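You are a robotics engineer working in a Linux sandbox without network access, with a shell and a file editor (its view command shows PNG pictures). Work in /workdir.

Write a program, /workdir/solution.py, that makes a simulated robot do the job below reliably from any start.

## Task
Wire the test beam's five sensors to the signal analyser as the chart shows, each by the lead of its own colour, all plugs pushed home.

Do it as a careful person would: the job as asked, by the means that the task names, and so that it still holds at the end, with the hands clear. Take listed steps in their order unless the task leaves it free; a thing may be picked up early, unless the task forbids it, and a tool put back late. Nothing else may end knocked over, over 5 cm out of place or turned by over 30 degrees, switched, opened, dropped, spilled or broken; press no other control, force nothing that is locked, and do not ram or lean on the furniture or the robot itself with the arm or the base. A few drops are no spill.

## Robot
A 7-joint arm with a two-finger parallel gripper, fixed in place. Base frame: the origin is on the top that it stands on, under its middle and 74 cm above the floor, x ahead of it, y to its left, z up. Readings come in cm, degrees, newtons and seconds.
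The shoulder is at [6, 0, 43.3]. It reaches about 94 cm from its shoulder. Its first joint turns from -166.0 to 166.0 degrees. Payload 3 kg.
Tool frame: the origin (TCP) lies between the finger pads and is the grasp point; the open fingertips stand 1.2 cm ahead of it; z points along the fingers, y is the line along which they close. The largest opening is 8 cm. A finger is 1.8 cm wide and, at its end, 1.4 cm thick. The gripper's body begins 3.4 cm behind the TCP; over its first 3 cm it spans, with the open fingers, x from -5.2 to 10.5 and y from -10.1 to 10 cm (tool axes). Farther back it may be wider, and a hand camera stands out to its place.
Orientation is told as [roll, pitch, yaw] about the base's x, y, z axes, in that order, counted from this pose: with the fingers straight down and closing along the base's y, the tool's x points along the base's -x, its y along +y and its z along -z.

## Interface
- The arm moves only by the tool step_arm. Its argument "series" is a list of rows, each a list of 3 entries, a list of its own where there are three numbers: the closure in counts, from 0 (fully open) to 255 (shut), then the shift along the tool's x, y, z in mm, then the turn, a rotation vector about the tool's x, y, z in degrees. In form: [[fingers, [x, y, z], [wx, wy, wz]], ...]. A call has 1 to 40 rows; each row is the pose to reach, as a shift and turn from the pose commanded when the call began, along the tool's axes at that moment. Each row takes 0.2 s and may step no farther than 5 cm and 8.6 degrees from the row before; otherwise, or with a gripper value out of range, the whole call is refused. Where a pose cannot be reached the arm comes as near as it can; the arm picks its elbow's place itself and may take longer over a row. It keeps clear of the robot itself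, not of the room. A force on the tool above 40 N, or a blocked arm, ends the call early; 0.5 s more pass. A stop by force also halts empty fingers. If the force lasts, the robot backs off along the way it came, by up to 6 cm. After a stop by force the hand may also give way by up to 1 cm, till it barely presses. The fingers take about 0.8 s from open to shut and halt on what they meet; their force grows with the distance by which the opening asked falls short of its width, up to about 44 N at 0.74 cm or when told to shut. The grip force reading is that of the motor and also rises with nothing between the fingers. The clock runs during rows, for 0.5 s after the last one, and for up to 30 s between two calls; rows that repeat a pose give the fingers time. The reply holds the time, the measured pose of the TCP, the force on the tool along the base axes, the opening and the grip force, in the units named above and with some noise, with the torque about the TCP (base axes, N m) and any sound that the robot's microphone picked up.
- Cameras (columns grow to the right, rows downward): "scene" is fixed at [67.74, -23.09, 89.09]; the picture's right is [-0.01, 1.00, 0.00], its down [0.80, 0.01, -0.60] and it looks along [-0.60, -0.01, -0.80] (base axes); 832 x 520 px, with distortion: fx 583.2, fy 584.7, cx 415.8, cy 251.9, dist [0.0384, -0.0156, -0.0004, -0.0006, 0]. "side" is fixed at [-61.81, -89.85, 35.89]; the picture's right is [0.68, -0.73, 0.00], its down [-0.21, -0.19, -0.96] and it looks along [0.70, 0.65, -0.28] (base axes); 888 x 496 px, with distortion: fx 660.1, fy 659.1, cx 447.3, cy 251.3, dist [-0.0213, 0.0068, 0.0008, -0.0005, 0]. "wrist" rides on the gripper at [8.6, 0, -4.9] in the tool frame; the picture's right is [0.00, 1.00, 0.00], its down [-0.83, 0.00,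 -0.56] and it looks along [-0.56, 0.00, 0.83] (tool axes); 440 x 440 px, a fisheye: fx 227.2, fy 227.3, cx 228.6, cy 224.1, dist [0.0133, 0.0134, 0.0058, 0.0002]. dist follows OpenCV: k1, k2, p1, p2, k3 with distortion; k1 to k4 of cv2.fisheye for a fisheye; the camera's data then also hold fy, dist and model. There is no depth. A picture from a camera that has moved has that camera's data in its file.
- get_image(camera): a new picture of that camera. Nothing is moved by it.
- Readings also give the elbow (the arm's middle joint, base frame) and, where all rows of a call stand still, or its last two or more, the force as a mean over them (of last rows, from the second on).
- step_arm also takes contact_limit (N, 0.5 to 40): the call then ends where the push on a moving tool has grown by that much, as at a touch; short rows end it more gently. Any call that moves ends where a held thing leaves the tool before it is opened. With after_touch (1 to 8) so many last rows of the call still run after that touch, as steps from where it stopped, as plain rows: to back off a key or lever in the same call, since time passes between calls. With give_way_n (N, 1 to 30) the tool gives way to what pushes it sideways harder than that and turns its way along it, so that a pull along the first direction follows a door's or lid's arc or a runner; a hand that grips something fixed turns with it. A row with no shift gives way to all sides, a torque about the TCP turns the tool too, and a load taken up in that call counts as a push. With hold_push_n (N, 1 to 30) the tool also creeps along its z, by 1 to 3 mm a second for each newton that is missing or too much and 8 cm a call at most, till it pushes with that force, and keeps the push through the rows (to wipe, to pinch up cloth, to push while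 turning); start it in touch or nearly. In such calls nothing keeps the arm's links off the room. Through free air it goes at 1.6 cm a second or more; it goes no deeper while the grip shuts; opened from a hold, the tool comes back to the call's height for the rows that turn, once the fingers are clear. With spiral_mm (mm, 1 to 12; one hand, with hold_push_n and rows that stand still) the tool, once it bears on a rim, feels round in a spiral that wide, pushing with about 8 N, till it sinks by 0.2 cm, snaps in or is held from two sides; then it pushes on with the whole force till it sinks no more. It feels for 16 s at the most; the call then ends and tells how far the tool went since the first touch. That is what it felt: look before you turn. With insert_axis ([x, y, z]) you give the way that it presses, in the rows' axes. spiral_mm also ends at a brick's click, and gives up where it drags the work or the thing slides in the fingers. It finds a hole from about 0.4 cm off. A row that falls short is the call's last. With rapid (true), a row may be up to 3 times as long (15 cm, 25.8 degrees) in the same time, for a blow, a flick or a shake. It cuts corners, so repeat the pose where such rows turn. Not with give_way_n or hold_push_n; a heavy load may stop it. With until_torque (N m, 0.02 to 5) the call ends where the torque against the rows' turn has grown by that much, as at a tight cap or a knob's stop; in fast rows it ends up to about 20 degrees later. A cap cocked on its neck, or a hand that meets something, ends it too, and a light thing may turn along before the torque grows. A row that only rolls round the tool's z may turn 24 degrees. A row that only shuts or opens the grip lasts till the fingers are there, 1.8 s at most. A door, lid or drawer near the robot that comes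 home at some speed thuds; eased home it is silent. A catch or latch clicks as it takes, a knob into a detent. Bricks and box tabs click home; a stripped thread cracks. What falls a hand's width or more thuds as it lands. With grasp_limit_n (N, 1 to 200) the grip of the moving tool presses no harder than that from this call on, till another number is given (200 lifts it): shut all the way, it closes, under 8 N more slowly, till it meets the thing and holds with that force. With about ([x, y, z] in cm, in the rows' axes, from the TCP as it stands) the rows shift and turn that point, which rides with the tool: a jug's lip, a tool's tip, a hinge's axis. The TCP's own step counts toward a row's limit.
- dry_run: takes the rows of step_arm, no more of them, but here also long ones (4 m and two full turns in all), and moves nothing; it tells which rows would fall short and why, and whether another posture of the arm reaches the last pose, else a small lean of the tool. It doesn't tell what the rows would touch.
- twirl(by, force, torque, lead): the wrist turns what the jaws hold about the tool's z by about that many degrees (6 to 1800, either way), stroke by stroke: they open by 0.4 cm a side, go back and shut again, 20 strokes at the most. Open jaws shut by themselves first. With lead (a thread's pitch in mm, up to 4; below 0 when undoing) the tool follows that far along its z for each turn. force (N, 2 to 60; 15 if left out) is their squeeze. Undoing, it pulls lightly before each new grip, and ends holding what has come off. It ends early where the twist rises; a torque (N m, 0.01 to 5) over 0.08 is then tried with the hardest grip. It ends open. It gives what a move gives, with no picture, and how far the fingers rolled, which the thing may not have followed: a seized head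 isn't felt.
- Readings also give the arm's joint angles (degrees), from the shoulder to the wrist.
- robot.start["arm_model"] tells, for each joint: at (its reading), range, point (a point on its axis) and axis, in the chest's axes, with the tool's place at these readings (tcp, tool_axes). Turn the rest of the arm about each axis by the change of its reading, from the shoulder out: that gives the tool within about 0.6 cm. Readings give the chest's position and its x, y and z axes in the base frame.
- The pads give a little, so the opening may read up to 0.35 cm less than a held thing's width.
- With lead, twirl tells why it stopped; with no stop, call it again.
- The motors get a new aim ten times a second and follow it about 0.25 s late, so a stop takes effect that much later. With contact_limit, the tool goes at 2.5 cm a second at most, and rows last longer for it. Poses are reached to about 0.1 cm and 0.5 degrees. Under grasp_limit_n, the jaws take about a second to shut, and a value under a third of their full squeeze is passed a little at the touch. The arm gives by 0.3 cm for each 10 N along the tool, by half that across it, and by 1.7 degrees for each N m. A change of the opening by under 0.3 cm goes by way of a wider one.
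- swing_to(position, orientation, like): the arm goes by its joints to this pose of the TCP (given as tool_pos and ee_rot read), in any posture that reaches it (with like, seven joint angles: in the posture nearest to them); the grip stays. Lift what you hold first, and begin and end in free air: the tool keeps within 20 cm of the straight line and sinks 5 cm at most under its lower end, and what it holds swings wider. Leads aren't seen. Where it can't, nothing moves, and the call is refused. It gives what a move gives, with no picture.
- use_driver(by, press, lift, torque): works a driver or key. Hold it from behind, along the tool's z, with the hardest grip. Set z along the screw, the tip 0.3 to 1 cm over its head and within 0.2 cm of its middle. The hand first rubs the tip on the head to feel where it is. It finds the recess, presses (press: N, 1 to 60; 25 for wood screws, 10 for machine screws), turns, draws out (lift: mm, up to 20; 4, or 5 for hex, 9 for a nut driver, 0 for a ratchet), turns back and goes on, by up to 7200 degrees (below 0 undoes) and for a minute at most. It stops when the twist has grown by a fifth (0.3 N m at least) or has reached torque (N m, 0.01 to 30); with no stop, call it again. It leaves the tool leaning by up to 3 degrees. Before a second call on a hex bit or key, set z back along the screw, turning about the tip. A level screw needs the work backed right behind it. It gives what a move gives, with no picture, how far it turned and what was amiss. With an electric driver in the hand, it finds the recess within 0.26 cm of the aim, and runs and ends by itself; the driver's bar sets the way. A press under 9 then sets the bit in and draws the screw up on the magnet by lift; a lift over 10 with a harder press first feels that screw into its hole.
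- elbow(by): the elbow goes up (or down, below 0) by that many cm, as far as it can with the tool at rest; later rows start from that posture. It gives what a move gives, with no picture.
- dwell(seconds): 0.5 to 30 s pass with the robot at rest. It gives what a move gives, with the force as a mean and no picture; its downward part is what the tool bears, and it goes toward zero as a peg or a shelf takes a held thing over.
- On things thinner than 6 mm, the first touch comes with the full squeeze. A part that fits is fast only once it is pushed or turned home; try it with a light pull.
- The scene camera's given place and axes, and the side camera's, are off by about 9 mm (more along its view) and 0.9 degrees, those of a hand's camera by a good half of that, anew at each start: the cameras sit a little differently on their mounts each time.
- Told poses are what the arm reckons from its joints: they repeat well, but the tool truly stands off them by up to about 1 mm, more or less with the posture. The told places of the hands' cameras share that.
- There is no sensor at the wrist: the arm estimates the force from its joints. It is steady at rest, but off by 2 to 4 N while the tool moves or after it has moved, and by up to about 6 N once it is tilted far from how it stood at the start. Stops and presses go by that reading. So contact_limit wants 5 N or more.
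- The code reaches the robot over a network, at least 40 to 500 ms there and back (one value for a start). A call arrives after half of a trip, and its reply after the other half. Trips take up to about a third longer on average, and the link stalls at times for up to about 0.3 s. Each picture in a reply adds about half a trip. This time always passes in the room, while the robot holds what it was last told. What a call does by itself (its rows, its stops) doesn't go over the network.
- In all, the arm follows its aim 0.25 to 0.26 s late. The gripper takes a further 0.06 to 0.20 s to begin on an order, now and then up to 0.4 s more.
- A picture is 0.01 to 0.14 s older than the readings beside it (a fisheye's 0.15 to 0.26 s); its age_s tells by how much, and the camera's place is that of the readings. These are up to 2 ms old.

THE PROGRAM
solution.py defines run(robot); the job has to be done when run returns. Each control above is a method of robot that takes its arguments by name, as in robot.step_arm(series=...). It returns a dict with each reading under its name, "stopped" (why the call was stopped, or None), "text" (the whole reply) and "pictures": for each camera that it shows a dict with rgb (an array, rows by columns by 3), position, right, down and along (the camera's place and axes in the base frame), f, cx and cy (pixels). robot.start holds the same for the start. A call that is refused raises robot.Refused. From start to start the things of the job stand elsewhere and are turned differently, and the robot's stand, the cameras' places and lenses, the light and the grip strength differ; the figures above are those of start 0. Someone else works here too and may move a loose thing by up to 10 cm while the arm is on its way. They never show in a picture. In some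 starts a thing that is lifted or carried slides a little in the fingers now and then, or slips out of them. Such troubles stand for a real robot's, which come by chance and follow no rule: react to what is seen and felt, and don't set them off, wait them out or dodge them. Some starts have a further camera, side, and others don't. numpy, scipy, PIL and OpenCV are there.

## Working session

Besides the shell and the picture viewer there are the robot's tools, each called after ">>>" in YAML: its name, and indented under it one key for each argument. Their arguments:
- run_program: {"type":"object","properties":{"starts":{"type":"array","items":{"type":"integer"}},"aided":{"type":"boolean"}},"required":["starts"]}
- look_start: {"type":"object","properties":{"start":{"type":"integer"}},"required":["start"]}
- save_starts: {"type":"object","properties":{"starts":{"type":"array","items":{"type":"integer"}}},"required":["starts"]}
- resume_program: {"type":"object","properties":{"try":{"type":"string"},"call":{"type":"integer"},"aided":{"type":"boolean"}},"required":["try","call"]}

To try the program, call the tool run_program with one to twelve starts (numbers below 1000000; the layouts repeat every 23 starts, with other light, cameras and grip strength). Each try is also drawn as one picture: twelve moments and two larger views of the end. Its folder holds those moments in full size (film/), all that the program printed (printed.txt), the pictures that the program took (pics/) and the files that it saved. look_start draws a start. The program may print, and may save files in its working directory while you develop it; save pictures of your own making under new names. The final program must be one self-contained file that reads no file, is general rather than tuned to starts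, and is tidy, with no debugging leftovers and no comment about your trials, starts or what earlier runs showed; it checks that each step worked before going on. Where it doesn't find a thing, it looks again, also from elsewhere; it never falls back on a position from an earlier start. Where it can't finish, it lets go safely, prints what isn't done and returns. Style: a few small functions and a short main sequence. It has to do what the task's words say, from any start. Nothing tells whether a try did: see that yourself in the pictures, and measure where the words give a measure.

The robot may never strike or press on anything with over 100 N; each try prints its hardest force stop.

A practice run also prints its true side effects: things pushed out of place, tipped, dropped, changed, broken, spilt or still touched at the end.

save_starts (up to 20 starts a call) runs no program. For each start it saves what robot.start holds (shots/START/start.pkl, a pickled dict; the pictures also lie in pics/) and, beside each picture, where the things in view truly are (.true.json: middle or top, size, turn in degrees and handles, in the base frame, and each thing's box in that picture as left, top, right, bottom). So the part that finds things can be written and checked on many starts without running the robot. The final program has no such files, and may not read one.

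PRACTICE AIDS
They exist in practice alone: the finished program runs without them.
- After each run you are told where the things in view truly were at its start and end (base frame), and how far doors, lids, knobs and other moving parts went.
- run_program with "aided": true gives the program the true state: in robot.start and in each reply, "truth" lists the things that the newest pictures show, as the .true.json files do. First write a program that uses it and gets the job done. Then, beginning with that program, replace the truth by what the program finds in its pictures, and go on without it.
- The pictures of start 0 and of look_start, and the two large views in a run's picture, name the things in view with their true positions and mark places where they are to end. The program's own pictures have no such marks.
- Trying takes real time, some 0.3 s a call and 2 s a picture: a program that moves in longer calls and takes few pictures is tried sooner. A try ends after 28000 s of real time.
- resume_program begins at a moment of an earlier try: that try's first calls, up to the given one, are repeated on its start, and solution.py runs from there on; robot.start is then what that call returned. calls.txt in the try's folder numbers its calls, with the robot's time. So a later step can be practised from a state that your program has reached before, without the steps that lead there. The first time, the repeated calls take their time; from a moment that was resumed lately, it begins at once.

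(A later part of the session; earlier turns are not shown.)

```bash
cd /workdir && ls && wc -l src/*.py && cat mk.sh && cat src/h_job.py
```

```text
arm0.py
base.py
d1.py
d10.py
d11.py
d12.py
d13.py
d14.py
d15.py
d16.py
d17.py
d18.py
d19.py
d2.py
d20.py
d3.py
d4.py
d5.py
d6.py
d7.py
d8.py
d9.py
dev.py
ds.pkl
ds.py
e1.py
ed.py
ev.pkl
ev.py
exp
exp.sh
hand.py
k1.py
k2.py
k3.py
k4.py
k5.py
k6.py
land.py
land2.py
lay.py
m1.py
m2.py
m3.py
mk.sh
mont.py
mv.py
pics
res.py
rod
runs
shots
sm.sh
solution.py
src
src_014
src_016
src_021
src_025
src_direct
src_old
start0
t1.py
t2.py
t3.py
v
v1.py
v10.py
v11.py
v12.py
v2.py
v3.py
v4.py
v5.py
v6.py
v7.py
v8.py
v9.py
  133 src/a_geo.py
  106 src/b_sock.py
  114 src/c_plug.py
   85 src/d_chart.py
  104 src/e_arm.py
   50 src/f_room.py
  127 src/g_bench.py
  456 src/h_job.py
   39 src/z_dev.py
 1214 total
cat src/[a-z]_*.py > solution.py && python -c "import ast;ast.parse(open('solution.py').read())" && wc -l solution.py


# ---------------------------------------------------------------- picking a plug up

TILT = 45
OPENING = 2.1
GRIP_POINT = -.65
SAFE_HEIGHT = 18
# Ways to grip a lying plug, as (yaw, tilt, roll). A slanted grasp is fit for plugging in; the others only move it.
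SLANTED = [(yaw, TILT, 0) for yaw in (0, 10, -10, 20, -20)]
UPRIGHT = [(flip + yaw, tilt, roll) for roll, yaw, tilt, flip in
           product((0, 10, -10), (0, 20, -20, 40, -40, 60, -60), (0, 20, -20), (0, 180))]


def opening(yaw):
    return OPENING + 2.6 * abs(np.sin(np.radians(yaw)))


def grasp_pose(plug, yaw=0, tilt=TILT, roll=0):
    """The hand round the body of a plug (x, y, azimuth) that lies on the table, fingertips on the table."""
    pose = hand_pose(np.r_[plug[:2], 0] + GRIP_POINT * heading(plug[2]), plug[2] + yaw, tilt, roll)
    fingertips = np.array(list(product((-1, 1), (-1, 1), [1]))) * [.9, opening(yaw) / 2 + 1.2, 1.2]
    height = .04 - (fingertips @ hand_axes(pose).T)[:, 2].min()
    sideways = (height - PLUG_RADIUS) * np.tan(np.radians(roll)) * heading(pose[3] - 90)
    return shifted(pose, height * UP + sideways - .21 * tilt / TILT * heading(pose[3]))


def over(grasp):
    return shifted(grasp, 5.5 * UP - 3.5 * grasp[4] / TILT * heading(grasp[3]))


def at_height(pose, height):
    return np.r_[pose[:2], height, pose[3:]]


def grasp_room(grasp, boxes):
    if not 100 < winding(grasp) < 335:
        return -1
    return min(hand_clearance(pose, boxes) for pose in (grasp, shifted(grasp, 2 * UP), over(grasp)))


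def finger_room(bench, view, plug, style):
    """The sideways shift of a grasp that keeps the fingertips off other things, and how much is still under them."""
    grasp = grasp_pose(plug, *style)
    ahead, side = heading(grasp[3]), heading(grasp[3] - 90)
    along, across = grid(np.arange(-.8, 1.25, .1), np.arange(-4.5, 4.51, .05)).transpose(2, 0, 1)
    points = np.r_[grasp[:2], .5] + along[..., None] * ahead + across[..., None] * side
    foreign = np.abs((points[..., :2] - plug[:2]) @ heading(plug[2] + 90)[:2]) > PLUG_RADIUS + .25
    clutter = (bench.clutter(view, points) * foreign).mean(0)
    shifts = np.arange(-.3, .31, .05)
    under = np.array([clutter[abs(abs(across[0] - shift) - opening(style[0]) / 2 - .75) < .8].mean()
                      for shift in shifts])
    best = np.argmin(under + .1 * abs(shifts))
    return shifts[best] * side, under[best]


def twin_on_left(plug, plugs):
    """Held by such a plug, a lead hangs with a twist that can make its other end land on its pin."""
    return any(.5 < (other[:2] - plug[:2]) @ heading(plug[2] + 90)[:2] < 7 for other, _ in plugs)


def fitting_style(plug, styles, boxes, room=.8):
    return next((style for style in styles if grasp_room(grasp_pose(plug, *style), boxes) > room), None)


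def grasp_options(bench, view, plugs):
    """(plug, style) for those of the plugs that the hand can get at, the best first."""
    options = []
    for plug, score in plugs:
        style = fitting_style(plug, SLANTED + UPRIGHT, bench.boxes())
        if style:
            cost = (10 * finger_room(bench, view, plug, style)[1] + 30 * max(.76 - score, 0)
                    + (abs(style[0]) / 10 if style in SLANTED else 5) + 2.5 * twin_on_left(plug, plugs))
            options.append((cost, plug, style))
    log('options', options)
    return [option[1:] for option in sorted(options, key=lambda option: option[0])]


def come_over(arm, pose):
    arm.move(at_height(pose, max(min(arm.place[2], SAFE_HEIGHT), pose[2])), pose, ease=3)


def set_down(arm, pose):
    """Lowers the fingertips till they touch; gives how far above the pose they stopped."""
    arm.move(shifted(pose, 1.8 * UP), ease=3)
    arm.glide(shifted(pose, -.2 * UP), step=.12, contact_limit=7)
    height = arm.place[2] - pose[2]
    arm.glide(shifted(arm.pose, .05 * UP))
    log('down', height)
    return height


def flatten(bench, plug, style):
    """Presses the cable down just behind a plug, since a stiff lead can prop its plug up on the pin."""
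    arm, press = bench.arm, shifted(grasp_pose(plug, *style), .45 * UP - 3.5 * heading(plug[2]))
    if hand_clearance(press, bench.boxes()) > .8:
        arm.aim_fingers(0)
        arm.move(at_height(press, SAFE_HEIGHT), shifted(press, 7 * UP + 2 * heading(plug[2])), ease=3)
        arm.glide(shifted(press, 1.2 * UP), step=.5, contact_limit=9)
        arm.glide(press, step=.15, contact_limit=7)
        log('flattened', arm.place - press[:3])
        arm.move(shifted(arm.pose, 4 * UP))


def rake(bench, view, colour, plug):
    """Pushes the cable of a plug that the fingers cannot get round aside, so that the plug comes to lie freer."""
    arm, boxes, strokes = bench.arm, bench.boxes(), []
    places = PlugFinder(view, colour, bench.table_tint).cable(plug, 16)[3:]
    for (far, place), side in product(enumerate(places), (90, -90)):
        way = heading(place[2] + side)
        tips, goal = np.r_[place[:2], .3] - 2.1 * way, plug + 5 * way
        cost = (5 * bench.clutter(view, level_grid(tips, 1.2, .2)).mean() + 2 * bench.crowding(goal) + far / 30
                + (goal[0] < -8) + (distance(np.array([[*goal[:2], 1]]), boxes)[0] < 7))
        for facing in (0, 180, 90, -90):
            start = hand_pose(tips + .94 * UP, place[2] + side + facing, 0)
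            if min(grasp_room(start, boxes), grasp_room(shifted(start, 7 * way), boxes)) > .8:
                strokes.append((cost, start, 7 * way))
    if strokes:
        cost, start, stroke = min(strokes, key=lambda stroke: stroke[0])
        log('rake', plug, start, stroke, cost)
        arm.aim_fingers(0)
        come_over(arm, over(start))
        set_down(arm, start)
        arm.glide(shifted(arm.pose, stroke), step=.5, contact_limit=12)
        arm.move(over(arm.pose))


def pick_up(bench, colour, plug, style):
    """Takes a close look at the plug and lifts it; gives how far it lies from the TCP, or None if it is hemmed in."""
    arm, watch = bench.arm, over(grasp_pose(plug, *style))
    arm.aim_fingers(opening(style[0]))
    come_over(arm, watch)
    view = arm.look()
    plug, score = PlugFinder(view, colour, bench.table_tint).near(plug, 1.6)
    style = fitting_style(plug, SLANTED * (style in SLANTED) + [style], bench.boxes(), .4)
    log('close', plug, score, style)
    if score < .68 or not style or abs(wrap(plug[2] + style[0] - watch[3])) > 35:
        raise Trouble(f'the {colour} plug is not where it was')
    shift, under = finger_room(bench, view, plug, style)
    grasp = shifted(grasp_pose(plug, *style), shift)
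    log('under', shift, under)
    arm.aim_fingers(opening(style[0]))
    if under > .3 or (height := set_down(arm, grasp)) > .9:
        arm.move(over(grasp))
        return None
    arm.set_fingers(0)
    log('gripped', height, arm.width)
    bench.held = style, max(height, 0)
    arm.move(over(grasp))
    if style not in SLANTED or height > .45 or not 1.15 < arm.width < 1.4:
        raise Trouble(f'the {colour} plug is not held well')
    return PLUG_RADIUS - grasp[2] - height - .05


def take_plug(bench, colour, failures):
    """Picks a loose plug of the lead up; gives how far it lies from the TCP."""
    view, plugs = bench.loose_plugs(colour)
    options = grasp_options(bench, view, plugs)
    plug, style = options[failures // 2 % len(options)] if options else (plugs[0][0], None)
    if style and (failures or any(bench.seated(colour))):
        flatten(bench, plug, style)
    drop = pick_up(bench, colour, plug, style) if style else None
    if drop is None:
        rake(bench, view, colour, plug)
        raise Trouble(f'the {colour} plug was hemmed in')
    return drop


def free_spot(bench, colour):
    """A clear place (x, y, azimuth) for a plug whose lead runs from there to its channel with little slack."""
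    socket, boxes = bench.analyser.socket(bench.channels[colour]), bench.boxes()

    def cost(spot):
        return (100 * bench.crowding(spot, colour) + .7 * max(3 - spot[0], 0) + max(-57 - spot[1], 0)
                + abs(spot[2] - 220) / 15 + abs(np.linalg.norm(spot[:2] - socket[:2]) - 32) / 8
                + 10 * (grasp_room(grasp_pose(spot), boxes) < 3))

    return min((np.r_[(socket + reach * heading(azimuth))[:2], azimuth]
                for reach, azimuth in product(range(26, 37, 2), range(195, 246, 5))), key=cost)


def lay_down(bench, colour):
    """Puts the plug that the hand holds on a clear place."""
    arm, (style, height), spot = bench.arm, bench.held, free_spot(bench, colour)
    grasp = shifted(grasp_pose(spot, *style), height * UP)
    arm.move(at_height(shifted(grasp, -6 * heading(spot[2])), SAFE_HEIGHT), shifted(grasp, 3 * UP), ease=3)
    arm.glide(grasp, step=.2, contact_limit=7)
    arm.set_fingers(arm.width + 1.2)
    arm.move(over(grasp))


# ---------------------------------------------------------------- carrying it

HANGING_HEIGHT = 52
# How a hanging lead is laid down: how far its upper end is past the place for the lower one, its height, the tilt
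LANDING = [(-7, 48, -15), (-4, 43, -15), (5, 40, -20), (12, 35, -30)]
# The way round a lead's first plug: the place as counted from its socket, the azimuth, the tilt, the roll
ROUND = [([-11, -22, 16], 240, 25, -15), ([7, -18, 18], 245, 20, -22), ([9, -4, 18], 255, 10, -25),
         ([7, 9, 18], 290, -25, -15)]
# That way goes on till it is this far from the first plug, which draws the slack out
SNUG = 33


def outward_at(place, tilt=TILT - 90):
    """The hand at a place, turned as far outwards as the last joint allows."""
    return hand_pose(place, min(azimuth_of(place) + 372, 345), tilt)


def lay_out(bench, colour, above):
    """Lifts the lead clear, turns the hand round, and lays the far end on a clear place on the way to a socket."""
    arm, spot = bench.arm, free_spot(bench, colour)
    log('spot', spot)
    start = unwound(arm.pose)
    middle = np.clip(start[:2] - 14 * heading(start[3])[:2], [-4, -60], [10, -37 - 6 * (start[3] > 200)])
    arm.move(hand_pose([*middle, HANGING_HEIGHT], min(start[3], 200), min(start[4], 20)), step=2.5, ease=6)
    ways = [outward_at(np.r_[spot[:2], height] - past * heading(spot[2]), tilt) for past, height, tilt in LANDING]
    ways = [shifted(pose, 3.5 * heading(pose[3])) for pose in ways]
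    arm.move(at_height(ways[0], HANGING_HEIGHT - 2), step=2, ease=6)
    arm.move(*ways[1:], step=1.5, ease=4)
    arm.move(at_height(shifted(above, 4 * heading(spot[2])), 24), above, step=2, ease=4)


def clear_of(boxes, pose):
    """The pose, drawn towards the robot as far as the chart asks for."""
    drawn = (shifted(pose, [-back, 0, 0]) for back in range(9))
    return next((pose for pose in drawn if hand_clearance(pose, boxes) > .5), pose)


def way_round(bench, colour):
    first = bench.analyser.socket(bench.channels[colour]) * [1, 1, 0]
    return [clear_of(bench.boxes(), hand_pose(first + place, *angles)) for place, *angles in ROUND]


def lead_round(bench, colour, above):
    """Takes the second plug round the first one, so that the slack comes to lie on the side away from the robot."""
    arm, way = bench.arm, way_round(bench, colour)
    far = bench.analyser.socket(bench.channels[colour])[1] + SNUG
    beyond = [hand_pose([above[0] + 5, far, above[2]], 350, TILT - 90)] if far > above[1] + 1 else []
    last = [clear_of(bench.boxes(), pose) for pose in beyond + [shifted(above, [6, 0, 0])]]
    arm.move(at_height(arm.pose, 11), *way[:2], step=2.5, ease=3)
    arm.raise_elbow()
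    arm.move(*way[2:], *last, above, step=2.5, ease=3)


def come_back(arm):
    """Brings the hand up and, from the rows of sockets, back over the open table."""
    pose = arm.pose
    if pose[0] > 15 and pose[4] < -30:
        arm.move(at_height(pose, max(pose[2], 26)), outward_at([21, min(pose[1], -24), 27]),
                 outward_at([14, -41, 26]), ease=3)
    elif pose[2] < SAFE_HEIGHT - 2:
        arm.move(at_height(pose, SAFE_HEIGHT))


# ---------------------------------------------------------------- plugging it in

PIN_AHEAD = 2.3 - GRIP_POINT + .21
PIN_DEPTH = .95
# Ways of the pin's tip to a socket, as (away from the robot, along the row, up). A cable that runs over the socket
# would be caught under the plug: a shove hooks it behind a sensor, a nudge holds it aside, a wipe moves a slack one.
STRAIGHT = [(0, 0, 1.2)]
SHOVE = [(2.2, -2, 1), (2.2, -2, -.9), (-2.2, -2, -.9), (-2.2, -2, -1.4), (-.9, -2, -1.4), (0, -2, -1), (0, -2, .3),
         (0, 0, .3)]
NUDGES = [[(x, 0, 1), (x, 0, .05), (0, 0, .05)] for x in (2.5, -2)]
WIPES = [[(x, y, 1), (x, y, .05), (-x, -y, .05), (0, 0, .05)] for x, y in ((2.2, 0), (0, 2), (-2.2, 0), (0, -2))]


def plugging_pose(tip, azimuth, drop, lean=0):
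    """The hand with the pin's tip at a place; the plug's axis is `drop` from the TCP."""
    place = tip + PIN_AHEAD * heading(azimuth, 90 + lean) - drop * heading(azimuth, lean)
    return hand_pose(place, azimuth, TILT - 90 + lean)


def waiting_pose(bench, row, index, drop):
    """The hand high over a socket: square to the row, unless the chart or other plugs would be in its way."""
    boxes = bench.boxes()

    def merit(azimuth):
        pose = shifted(plugging_pose(row.socket(index), azimuth, drop), -PIN_DEPTH * UP)
        return (min(hand_clearance(pose, boxes), .5) - abs(azimuth - square) / 100
                - max(wrap(azimuth - azimuth_of(pose)) - 45, 0) / 10)

    square = row.pose[3] + 90
    azimuth = max(square + np.arange(-35, 36, 5), key=merit)
    log('azimuth', azimuth - square, merit(azimuth))
    return shifted(plugging_pose(row.socket(index), azimuth, drop), 8.5 * UP - 1.5 * heading(azimuth))


def aim(bench, row, index, drop):
    """Looks down at the socket, and gives its place."""
    arm = bench.arm
    view = arm.look()
    if row.follow(view):
        arm.move(waiting_pose(bench, row, index, drop), ease=3)
        view = arm.look()
    socket = row.spot(view, index, .6, EMPTY)
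    log('socket', row.socket(index), None if socket is None else socket - row.socket(index), arm.width)
    return row.socket(index) if socket is None else socket


def approach(arm, row, socket, drop, way):
    """Takes the pin along a way to the socket; where it meets something, it comes straight from above instead.

    Below the socket's level the hand leans, to keep its body off the other plugs.
    """
    azimuth, axes = arm.pose[3], turn((row.pose[3] + 90) * UP)
    poses = [plugging_pose(socket + axes @ place, azimuth, drop, 12 * (place[2] < 0)) for place in way]
    above = plugging_pose(socket + 1.2 * UP, azimuth, drop)
    arm.move(at_height(poses[0], above[2] + 1.8), ease=3)
    if not arm.glide(*poses, step=.4, contact_limit=9):
        log('met', arm.place - above[:3], arm.reply['text'][-300:] if not arm.reply['stopped'] else '')
        arm.glide(at_height(arm.pose, above[2]), above, step=.4, contact_limit=20)


def push_home(arm, touch):
    """Pushes the pin down, and feels round for the hole where it lands on the rim; tells whether it snapped in."""
    arm.heard('snap')
    arm.glide(shifted(touch, -(PIN_DEPTH + 1) * UP), step=.15, contact_limit=17)
    log('pushed', arm.place - touch[:3], arm.reply['force'], 'snap' in arm.sounds)
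    if 'snap' not in arm.sounds and abs(arm.place[2] - touch[2] + .15) < .25:
        arm.glide(shifted(arm.pose, .2 * UP), contact_limit=15)
        arm.stand(2, hold_push_n=16, spiral_mm=5, insert_axis=(-UP @ arm.axes).tolist())
        log('spiral', arm.place - touch[:3], 'snap' in arm.sounds)
    return arm.heard('snap')


def beside(seat):
    """The hand drawn back from a plug that stands in its socket."""
    return shifted(seat, 4.5 * UP + 2.8 * heading(seat[3]))


def stands_proud(row, seat):
    """Whether a plug stopped higher than the others in its row, as it does with a cable under it."""
    return bool(row.filled) and seat[2] > np.median([other[2] for other, _ in row.filled.values()]) + .26


def plug_in(bench, row, index, drop):
    """Pushes the plug that is held over the socket home, and lets go."""
    arm, socket = bench.arm, aim(bench, row, index, drop)
    if arm.width < 1 or 'pop' in arm.sounds:
        raise Trouble('a plug was lost on the way')
    touch = plugging_pose(socket, arm.pose[3], drop)
    at_the_end = row is bench.beam and index == row.count - 1
    for way in [SHOVE, SHOVE] * at_the_end + [STRAIGHT] + NUDGES + WIPES:
        approach(arm, row, socket, drop, way)
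        snapped, seat = push_home(arm, touch), shifted(arm.pose, -row.socket(index))
        if snapped and (way is WIPES[-1] or not stands_proud(row, seat)):
            row.filled[index] = seat, drop
            arm.set_fingers(OPENING + .5)
            return arm.move(beside(arm.pose))
        log('stuck', way[0], snapped); arm.look()
        arm.glide(shifted(arm.pose, 2.5 * UP), step=.3)
        if arm.width < 1:
            break
    raise Trouble('a plug did not go into its socket')


def pull_out(bench, row, index):
    """Takes a seated plug as it was held when it went in; gives how far it lies from the TCP."""
    arm, (offset, drop) = bench.arm, row.filled[index]
    seat = shifted(offset, row.socket(index))
    arm.aim_fingers(OPENING + .5)
    arm.go_home()
    arm.move(outward_at([14, -41, 26]), outward_at([21, min(seat[1], -24), 27]), at_height(beside(seat), 26),
             beside(seat), ease=3)
    arm.move(seat, step=.4, contact_limit=10)
    arm.set_fingers(0)
    bench.held = SLANTED[0], 0
    arm.glide(shifted(arm.pose, 2.5 * UP), step=.25)
    if arm.heard('pop'):
        del row.filled[index]
    if index in row.filled or arm.width < 1:
        arm.set_fingers(OPENING + .5)
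        raise Trouble('a plug could not be taken out again')
    come_back(arm)
    return drop


# ---------------------------------------------------------------- the job

ATTEMPTS = 10


def plug_next_end(bench, colour, failures):
    """Plugs the lead into its channel or, after that, its sensor; begins anew where it cannot go on."""
    (channel, sensor), (in_channel, in_sensor) = bench.ends(colour), bench.seated(colour)
    if in_sensor or in_channel and failures > 3:
        drop, in_channel = pull_out(bench, *(sensor if in_sensor else channel)), False
    else:
        drop = take_plug(bench, colour, failures)
    carry, socket = (lead_round, sensor) if in_channel else (lay_out, channel)
    carry(bench, colour, waiting_pose(bench, *socket, drop))
    plug_in(bench, *socket, drop)


def free_hand(bench, colour):
    """Lays down whatever the hand still holds, and brings it back over the table."""
    arm = bench.arm
    if arm.closure == 255 and arm.width > .2:
        if bench.seated(colour)[0] and arm.place[0] > 15 and arm.place[2] > 5:
            arm.move(at_height(arm.pose, 19), *way_round(bench, colour)[::-1], step=2.5, ease=3)
        come_back(arm)
        lay_down(bench, colour)
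    come_back(arm)


def let_go(bench):
    """Lets go of whatever is in the hand, as low down as it gets."""
    arm = bench.arm
    if arm.closure == 255 and arm.width > .2:
        arm.glide(at_height(arm.pose, 1.5), step=.5, contact_limit=7)
    arm.set_fingers(OPENING + .5)
    arm.glide(at_height(arm.pose, max(arm.place[2], 24)), step=1, contact_limit=20)


def withdraw(bench):
    bench.arm.move(at_height(HOME, 30), ease=2)


def attempt(bench, step, *arguments):
    """Tells whether the step worked."""
    try:
        step(bench, *arguments)
    except (Trouble, bench.arm.robot.Refused) as trouble:
        log('TROUBLE', step.__name__, trouble)
        return False
    return True


def unwired(bench):
    """The leads that are not in at both ends, from the first channel on, since each is led round the ones before it."""
    return [colour for colour in sorted(bench.channels, key=bench.channels.get) if not all(bench.seated(colour))]


def wire(bench):
    left, failures = dict.fromkeys(bench.channels, ATTEMPTS), dict.fromkeys(bench.channels, 0)
    while colour := next((colour for colour in unwired(bench) if left[colour]), None):
        left[colour] -= 1
        log('===', colour, failures[colour])
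        failures[colour] = 0 if attempt(bench, plug_next_end, colour, failures[colour]) else failures[colour] + 1
        if not attempt(bench, free_hand, colour):
            attempt(bench, let_go)
        snap(bench, 'after')
        if bench.arm.heard('pop') or not unwired(bench):
            attempt(bench, Bench.inspect)


def run(robot):
    bench = Bench(Arm(robot))
    if attempt(bench, Bench.survey) or attempt(bench, Bench.survey):
        wire(bench)
        print(f'Not wired: {", ".join(unwired(bench))}.' if unwired(bench) else 'All five sensors are wired.')
    else:
        print('Nothing is wired: the sockets or the chart could not be made out.')
    attempt(bench, withdraw)
    snap(bench, 'end')
```

```bash
cd /workdir && cat src/g_bench.py
```

```text
# ---------------------------------------------------------------- what is on the bench

CHART_VIEWS = [hand_pose([28, -26, 30], 195, -15), hand_pose([28, -16, 31], 185, -15), hand_pose([28, -34, 32], 180, -10)]
ROW_VIEWS = [hand_pose([26, -12, 20], 175, 35), hand_pose([26, -24, 22], 175, 30), hand_pose([28, 0, 22], 180, 35)]
TABLE_VIEWS = [hand_pose([10, -30, 24], 150, 25), hand_pose([22, -56, 22], 180, 15)]


class Bench:
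    """The chart, the two rows of sockets and the table, as the hand camera shows them."""

    def __init__(self, arm):
        self.arm = arm
        self.analyser, self.beam = Row(6, 4., 5.2, 1.3), Row(5, 4.8, 5.6, .7)
        self.rows = [self.analyser, self.beam]
        self.chart = self.channels = self.sensors = self.table = self.table_tint = self.held = None
        self.sightings = []

    def view_from(self, pose):
        self.arm.move(pose, ease=2)
        return self.arm.look()

    def boxes(self):
        return (OWN_STAND + [chart_box(self.chart)]
                + row_boxes(self.analyser, 12.5, 6) + row_boxes(self.beam, 15, 3, -2.7))

    def note_sockets(self, view, within=1.9):
        for row in self.rows:
            for index in row.free():
                place = row.spot(view, index, within)
                if place is not None and np.linalg.norm(place - view.place) < 32:
                    self.sightings.append((view, row, index, view.pixels(place)))
        return calibrate(self.arm.mount, self.rows, self.sightings)

    def find_rows(self):
        for pose in ROW_VIEWS:
            view = self.view_from(pose)
            for row in self.rows:
                if row.pose is None:
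                    row.pose = row.find(view, .12)
            if all(row.pose is not None for row in self.rows):
                return self.note_sockets(view)
        raise Trouble('the sockets were not found')

    def read_sensors(self, view):
        tops = [view.sample(level_grid(self.beam.socket(index), .65, 1.3)) for index in range(self.beam.count)]
        tints = np.array([np.median(tint(top), (0, 1)) for top in tops])
        known = np.array(list(TINTS.values())) - TINTS['white']
        _, colours = linear_sum_assignment(np.linalg.norm(tints[:, None] - known, axis=2))
        self.sensors = {list(TINTS)[colour]: index for index, colour in enumerate(colours)}

    def read_chart(self):
        for pose in CHART_VIEWS:
            view = self.view_from(pose)
            self.chart, fit = find_chart(view)
            self.channels = read_chart(view, self.chart) if fit > .5 else None
            if self.channels:
                return self.note_sockets(view)
        raise Trouble('the chart could not be read')

    def survey(self):
        """Finds the sockets, reads the chart and calibrates the camera on the sockets from several sides."""
        self.analyser.pose, self.beam.pose, self.arm.mount[:], self.sightings = None, None, 0, []
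        self.arm.go_home()
        self.find_rows()
        analyser, beam = (row.pose[:3] * [1, 1, 0] for row in self.rows)
        view = self.view_from(hand_pose(beam + [4.5, 2, 15], 195, 40))
        self.note_sockets(view)
        self.read_sensors(view)
        self.note_sockets(self.view_from(hand_pose(analyser + [1, -2, 17], 140, 35)))
        self.read_chart()
        self.note_sockets(self.view_from(hand_pose(analyser + [-11, -7, 17], 90, 15)))
        misfit = self.note_sockets(self.view_from(hand_pose(analyser + [-7, -10, 20], 290, -30)))
        log('survey', self.arm.mount, self.analyser.pose, self.beam.pose, self.chart, self.channels, self.sensors, misfit)
        if misfit > 1:
            raise Trouble('the views of the sockets do not agree')

    def inspect(self):
        """Looks at both rows, and strikes off the plugs that have come out."""
        for row in self.rows:
            view = self.view_from(hand_pose(row.pose[:3] * [1, 1, 0] + [5, 0, 24], 180, 35))
            row.follow(view)
            for index in list(row.filled):
                if row.spot(view, index, .6, EMPTY) is not None:
                    log('OUT', row.count, index)
                    del row.filled[index]

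    def ends(self, colour):
        return (self.analyser, self.channels[colour]), (self.beam, self.sensors[colour])

    def seated(self, colour):
        """Whether the lead is in its channel, and whether it is in its sensor."""
        return [index in row.filled for row, index in self.ends(colour)]

    def table_views(self):
        """Views of the table from one place after another, as long as more are asked for."""
        self.arm.go_home()
        self.table = self.arm.look()
        self.table_tint = np.median(tint(self.table.sample(level_grid([3, -45, 0], (12, 22), .5))), (0, 1))
        self.analyser.follow(self.table)
        yield self.table
        yield from map(self.view_from, TABLE_VIEWS)

    def loose_plugs(self, colour):
        """A view that shows plugs of this colour on the table, and their poses with their scores."""
        for view in self.table_views():
            found = PlugFinder(view, colour, self.table_tint).everywhere([6, -44], (20, 36))
            log('plugs', colour, [np.r_[pose, score] for pose, score in found])
            plugs = [(pose, score) for pose, score in found if score > .68 and view.pixels(np.r_[pose[:2], 0])[1] < 300
                     and distance(np.array([[*pose[:2], 1]]), self.boxes())[0] > 1]
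            if plugs:
                least = plugs[:2 - sum(self.seated(colour))][-1][1] - .03
                return view, [(pose, score) for pose, score in plugs if score > least]
        raise Trouble(f'no loose {colour} plug was found')

    def clutter(self, view, points, but=None):
        """How much of the loose leads, other than `but`, the view shows at a grid of points."""
        tints = tint(view.sample(points, blur(view.rgb, .7))) - self.table_tint
        loose = [colour for colour in TINTS if colour != but and not (but and all(self.seated(colour)))]
        return np.max([0 * tints[..., 0]] + [likeness(tints, colour) for colour in loose], axis=0)

    def crowding(self, spot, but=None):
        """How much there lies round a place on the table."""
        points = level_grid(np.r_[spot[:2], .4], 6, .25)
        weights = np.exp(-((points[..., :2] - spot[:2]) ** 2).sum(2) / 18)
        return np.average(self.clutter(self.table, points, but), weights=weights)
```

```bash
cd /workdir && cat src/a_geo.py src/e_arm.py src/f_room.py src/z_dev.py
```

```text
"""Wires the test beam's five sensors to the signal analyser as the chart shows.

Lengths are in cm and in the base frame unless a comment says otherwise; angles are in degrees.
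"""
import re
from contextlib import suppress
from itertools import combinations, product

import cv2
import numpy as np
from scipy.ndimage import maximum_filter
from scipy.optimize import least_squares, linear_sum_assignment
from scipy.spatial.transform import Rotation

UP = np.array([0., 0., 1.])
FINGERS_DOWN = np.diag([-1., 1., -1.])


class Trouble(Exception):
    """A step did not work."""


# ---------------------------------------------------------------- geometry

def unit(v):
    v = np.asarray(v, float)
    return v / np.linalg.norm(v, axis=-1, keepdims=True)


def turn(vector):
    """The rotation matrix of a rotation vector."""
    return cv2.Rodrigues(np.radians(np.asarray(vector, float)))[0]


def turn_between(a, b):
    """The rotation vector, in the axes a, that leads to the axes b."""
    return Rotation.from_matrix(a.T @ b).as_rotvec(degrees=True)


def heading(azimuth, elevation=0.):
    a, e = np.radians([azimuth, elevation])
    return np.array([np.cos(a) * np.cos(e), np.sin(a) * np.cos(e), np.sin(e)])


def azimuth_of(v):
    return np.degrees(np.arctan2(v[1], v[0]))


def wrap(angle, middle=0.):
    return (angle - middle + 180) % 360 - 180 + middle


def hand_pose(place, azimuth, tilt, roll=0.):
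    """The hand's camera side faces the azimuth and is raised by the tilt; it rolls about that heading."""
    return np.r_[place, azimuth, tilt, roll].astype(float)


def hand_axes(pose):
    azimuth, tilt, roll = pose[3:]
    x, z = heading(azimuth, tilt), heading(azimuth, tilt - 90)
    return turn(heading(azimuth) * roll) @ np.column_stack([x, np.cross(z, x), z])


def shifted(pose, by):
    return pose + np.r_[by, 0, 0, 0]


def grid(*ranges):
    return np.stack(np.meshgrid(*ranges, indexing='ij'), -1)


# ---------------------------------------------------------------- pictures

class View:
    """A picture of the hand camera; `mount` is the shared correction of that camera's seat."""

    def __init__(self, picture, mount):
        self.rgb = np.asarray(picture['rgb'], np.float32)
        self.mount = mount
        self.focal = np.array([picture['f'], picture['fy']])
        self.middle = np.array([picture['cx'], picture['cy']])
        self.lens = np.r_[picture['dist'][3::-1], 1.]
        self.told_place = np.array(picture['position'], float)
        self.told_axes = np.column_stack([picture['right'], picture['down'], picture['along']])

    @property
    def place(self):
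        return self.told_place + self.told_axes @ self.mount[:3]

    def pixels(self, points):
        local = (points - self.place) @ self.told_axes @ turn(self.mount[3:])
        radius = np.hypot(local[..., 0], local[..., 1]) + 1e-9
        angle = np.arctan2(radius, local[..., 2])
        scale = angle * np.polyval(self.lens, angle ** 2) / radius
        return local[..., :2] * scale[..., None] * self.focal + self.middle

    def sample(self, points, image=None):
        """The picture's values (or those of an image derived from it) at a grid of points."""
        where = self.pixels(points).astype(np.float32)
        return cv2.remap(self.rgb if image is None else image, where, None, cv2.INTER_LINEAR)


def level_grid(middle, half, step):
    """Points of a level rectangle round `middle`."""
    x, y = (np.arange(-h, h + step / 2, step) for h in np.broadcast_to(half, 2))
    return grid(x, y, [0.])[:, :, 0] + middle


def blur(image, sigma):
    return cv2.GaussianBlur(image, (0, 0), sigma)


def correlate(image, kernel):
    return cv2.filter2D(image, -1, kernel.astype(np.float32), borderType=cv2.BORDER_REPLICATE)


def peaks(score, spacing, least):
    found = np.argwhere((score == maximum_filter(score, spacing)) & (score > least))
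    return [tuple(index) for index in found]


def climb(score, start, span, rounds):
    """A narrowing grid search for the best pose; `score` rates an array of poses."""
    best, offsets = np.asarray(start, float), grid(*[np.linspace(-1, 1, 5)] * len(start)).reshape(-1, len(start))
    for level in range(rounds):
        poses = best + offsets * span * .5 ** level
        scores = score(poses)
        best = poses[scores.argmax()]
    return best, scores.max()


def ramp(value, zero, one):
    return np.clip((value - zero) / (one - zero), 0, 1)


# ---------------------------------------------------------------- the arm

HOME = hand_pose([14, -41, 22], 180, 20)
# The joints at home, with the elbow on the side from which the wrist can follow all the ways below
HOME_JOINTS = [-119, 8, 44, 147, -40, 40, -42]


def unwound(pose, last_joint=-70):
    """The pose with its azimuth counted through the range of the last joint."""
    return np.r_[pose[:3], wrap(pose[3], azimuth_of(pose) + 180 - last_joint), pose[4:]]


def winding(pose):
    """The hand's azimuth, counted from the way the arm points."""
    return unwound(pose)[3] - azimuth_of(pose)


class Arm:
    def __init__(self, robot):
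        self.robot, self.reply, self.closure = robot, robot.start, 0
        self.mount = np.zeros(6)
        self.sounds = set()

    def call(self, control, **arguments):
        self.reply = control(**arguments)
        self.sounds.update(re.findall(r'\b(?:snap|pop)\b', self.reply['text']))

    def heard(self, sound):
        """Whether there was this sound since it was last asked for."""
        heard = sound in self.sounds
        self.sounds.discard(sound)
        return heard

    @property
    def place(self):
        return np.array(self.reply['tool_pos'], float)

    @property
    def axes(self):
        return Rotation.from_euler('xyz', self.reply['ee_rot'], degrees=True).as_matrix() @ FINGERS_DOWN

    @property
    def pose(self):
        x, y, z = self.axes.T
        tilt = np.degrees(np.arctan2(x[2], -z[2]))
        return hand_pose(self.place, azimuth_of(y) + 90, tilt, -np.degrees(np.arcsin(y[2])))

    @property
    def width(self):
        return self.reply['width']

    def way(self, poses, step, ease):
        """Poses a step apart at most on straight ways through the given ones, smoothed over `ease` of them."""
        stages = [unwound(self.pose, self.reply['joint angles'][6])] * ease
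        for pose in map(unwound, poses):
            change = pose - stages[-1]
            count = int(np.ceil(max(np.linalg.norm(change[:3]) / step, np.linalg.norm(change[3:]) / 7.5, .1)))
            stages.extend(np.linspace(stages[-1], pose, count + 1)[1:])
        stages += stages[-1:] * (ease + 1)
        return [np.mean(stages[last - ease:last], 0) for last in range(ease + 1, len(stages) + 1)]

    def glide(self, *poses, step=3.5, ease=1, **limits):
        """Goes through the poses, `step` a row; tells whether it got to the last."""
        stages = self.way(poses, step, ease)
        for part in np.array_split(stages, (len(stages) + 39) // 40):
            rows = [[self.closure, (10 * (stage[:3] - self.place) @ self.axes).tolist(),
                     turn_between(self.axes, hand_axes(stage)).tolist()] for stage in part]
            self.call(self.robot.step_arm, series=rows, **limits)
            if self.reply['stopped'] or np.linalg.norm(self.place - part[-1][:3]) > 1.4:
                return False
        return np.linalg.norm(self.place - poses[-1][:3]) < .6

    def move(self, *poses, **pace):
        if not self.glide(*poses, **pace):
            log('short', poses[-1], self.pose, self.reply['joint angles'], self.reply['text'][-400:])
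            raise Trouble(self.reply['stopped'] or 'a pose is out of reach')

    def go_home(self):
        """Brings the hand over the open table, and the arm into its usual posture."""
        if not self.glide(HOME, ease=2) or np.abs(np.subtract(self.reply['joint angles'], HOME_JOINTS)).max() > 15:
            angles = Rotation.from_matrix(hand_axes(HOME) @ FINGERS_DOWN).as_euler('xyz', degrees=True)
            self.call(self.robot.swing_to, position=HOME[:3].tolist(), orientation=angles.tolist(), like=HOME_JOINTS)

    def raise_elbow(self):
        """With the elbow at its highest, the wrist stays clear of the shoulder."""
        with suppress(self.robot.Refused):
            self.call(self.robot.elbow, by=15)

    def stand(self, rows, **limits):
        self.call(self.robot.step_arm, series=[[self.closure, [0, 0, 0], [0, 0, 0]]] * rows, **limits)

    def aim_fingers(self, width):
        """The fingers go to this opening during the next move."""
        self.closure = int(np.clip(round(255 * (1 - width / 8)), 0, 255))

    def set_fingers(self, width):
        self.aim_fingers(width)
        self.stand(3)

    def look(self):
        self.call(self.robot.dwell, seconds=.5)
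        return View(self.robot.get_image(camera='wrist')['pictures']['wrist'], self.mount)


# ---------------------------------------------------------------- room for the hand

def hand_points():
    """Points on the hand's skin, in the tool frame: body, cable box, camera and flange."""
    body = [(x, y, z) for y in np.linspace(-10.2, 10.2, 13) for half, z in ((2, -3.4), (2.3, -6), (2.6, -9))
            for x in (-half, 0, half)]
    box = list(product((-5.2, -4), (-1.5, 0, 1.5), (-4.2, -6, -7.8)))
    camera = [(x, y, z) for y in (-1.2, 1.2) for x, z in ((9.4, -4.6), (10.6, -6.3), (7.4, -5.9), (8.6, -7.7), (5, -8))]
    flange = [4.5 * heading(angle) + z * UP for angle in range(0, 360, 30) for z in range(-26, -9, 4)]
    fingers = [(x, side * y, z) for x in (-1, 1) for side in (-1, 1) for y, z in ((3.9, -2.5), (3.2, -.6))]
    return np.array(body + box + camera + flange + fingers, float)


HAND = hand_points()


def box(middle, half, yaw=0., lean=0.):
    return np.array(middle, float), np.array(half, float), turn([0, 0, yaw]) @ turn([0, -lean, 0])


def distance(points, boxes):
    """How far each point is from the nearest box; below 0 inside one."""
    gaps = np.array([np.abs((points - middle) @ axes) - half for middle, half, axes in boxes])
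    return (np.linalg.norm(np.maximum(gaps, 0), axis=2) + np.minimum(gaps.max(2), 0)).min(0)


OWN_STAND = [box([-1.75, 3.4, 8.5], [16.75, 17.1, 1.5]), box([0, 0, 3.5], [9.5, 9.5, 3.5]), box([2, 0, 25], [11, 9, 15])]


def chart_box(pose):
    """The chart with its stand, and 1 cm to spare before it."""
    behind = heading(pose[2], CHART_LEAN - 90)
    middle = chart_points(pose, np.zeros(1), np.array([CHART_LENGTH / 2])).ravel() + 8 * behind
    return box(middle, [CHART_LENGTH / 2, CHART_HALF_WIDTH, 9], pose[2], CHART_LEAN)


def row_boxes(row, half_length, half_width, offset=0.):
    """The thing that carries a row of sockets, and the plugs in them."""
    x, y, _, yaw = row.pose
    middle = np.array([x, y, row.top / 2]) + offset * heading(yaw)
    plugs = [box(row.socket(index) + 2 * UP, [.7, .7, 2], yaw) for index in row.filled]
    return [box(middle, [half_length, half_width, row.top / 2], yaw)] + plugs


def hand_clearance(pose, boxes):
    """The hand's least distance from the boxes; less than that where its body would touch the table."""
    points = pose[:3] + HAND @ hand_axes(pose).T
    return min(distance(points, boxes).min(), 10 * (points[:, 2].min() - .3))


import pickle, time, traceback
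np.set_printoptions(suppress=True, linewidth=250, precision=2, legacy='1.25')
_f = open('log.txt', 'w'); _T = time.time(); _S = {'t': 0, 'pics': [], 'n': 0, 'tag': 'white 0'}
def log(*a):
    a = [round(float(x), 2) if isinstance(x, (float, np.floating)) else x for x in a]
    print(f"[{_S['t']:.0f} c{_S['n']} p{len(_S['pics'])}]", *a, file=_f, flush=True)
    if a[0] == '===': _S['tag'] = f'{a[1]} {a[2]}'
class _Robot:
    def __init__(s, r): s.r = r; s.start = r.start; s.Refused = r.Refused; s.last = r.start; s.calls = open('moves.txt', 'w')
    def __getattr__(s, name):
        def call(**kw):
            _S['n'] += 1
            if _S['t'] > LIMIT: raise SystemError('time limit')
            r = getattr(s.r, name)(**kw)
            _S['t'] = r.get('t', _S['t'])
            if name == 'get_image':
                p = dict(r['pictures'][kw['camera']]); p.update(cam=kw['camera'], truth=r.get('truth'), tag=f"{len(_S['pics'])} {_S['tag']}", width=s.last['width'], tool=(s.last['tool_pos'], s.last['ee_rot']), t=_S['t'])
                _S['pics'].append(p)
            else:
                s.last = r
                extra = [l for l in r['text'].split('\n') if 'heard' in l]
                print(_S['n'], name, {k: v for k, v in kw.items() if k not in ('series', 'like', 'orientation', 'position')} or '', r['t'], r['tool_pos'], r['ee_rot'], r['force'], r['width'], [round(q) for q in r['joint angles']], r['stopped'] or '', extra or '', file=s.calls, flush=True)
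                if r['stopped'] and 'contact_limit' not in kw or extra and 'snap' not in extra[0]: log('NOTE', name, r['stopped'], extra)
            return r
        return call
def snap(bench, tag):
    keep = _S['tag']; _S['tag'] = keep + ' ' + tag
    r = bench.arm.robot.get_image(camera='scene') if tag in SNAPS else None
    _S['tag'] = keep
    if r and r.get('truth'): log(tag, bench.arm.pose, [(t['centre'], t.get('tilt'), t.get('top_z')) for t in r['truth'] if t['name'].startswith(keep.split()[0])])
SNAPS = ('after', 'end'); LIMIT = 1050
_run = run
def run(robot):
    try: _run(_Robot(robot))
    except Exception: log('CRASH', traceback.format_exc())
    finally:
        pickle.dump(_S['pics'], open('log.pkl', 'wb')); log('real', time.time() - _T)
```

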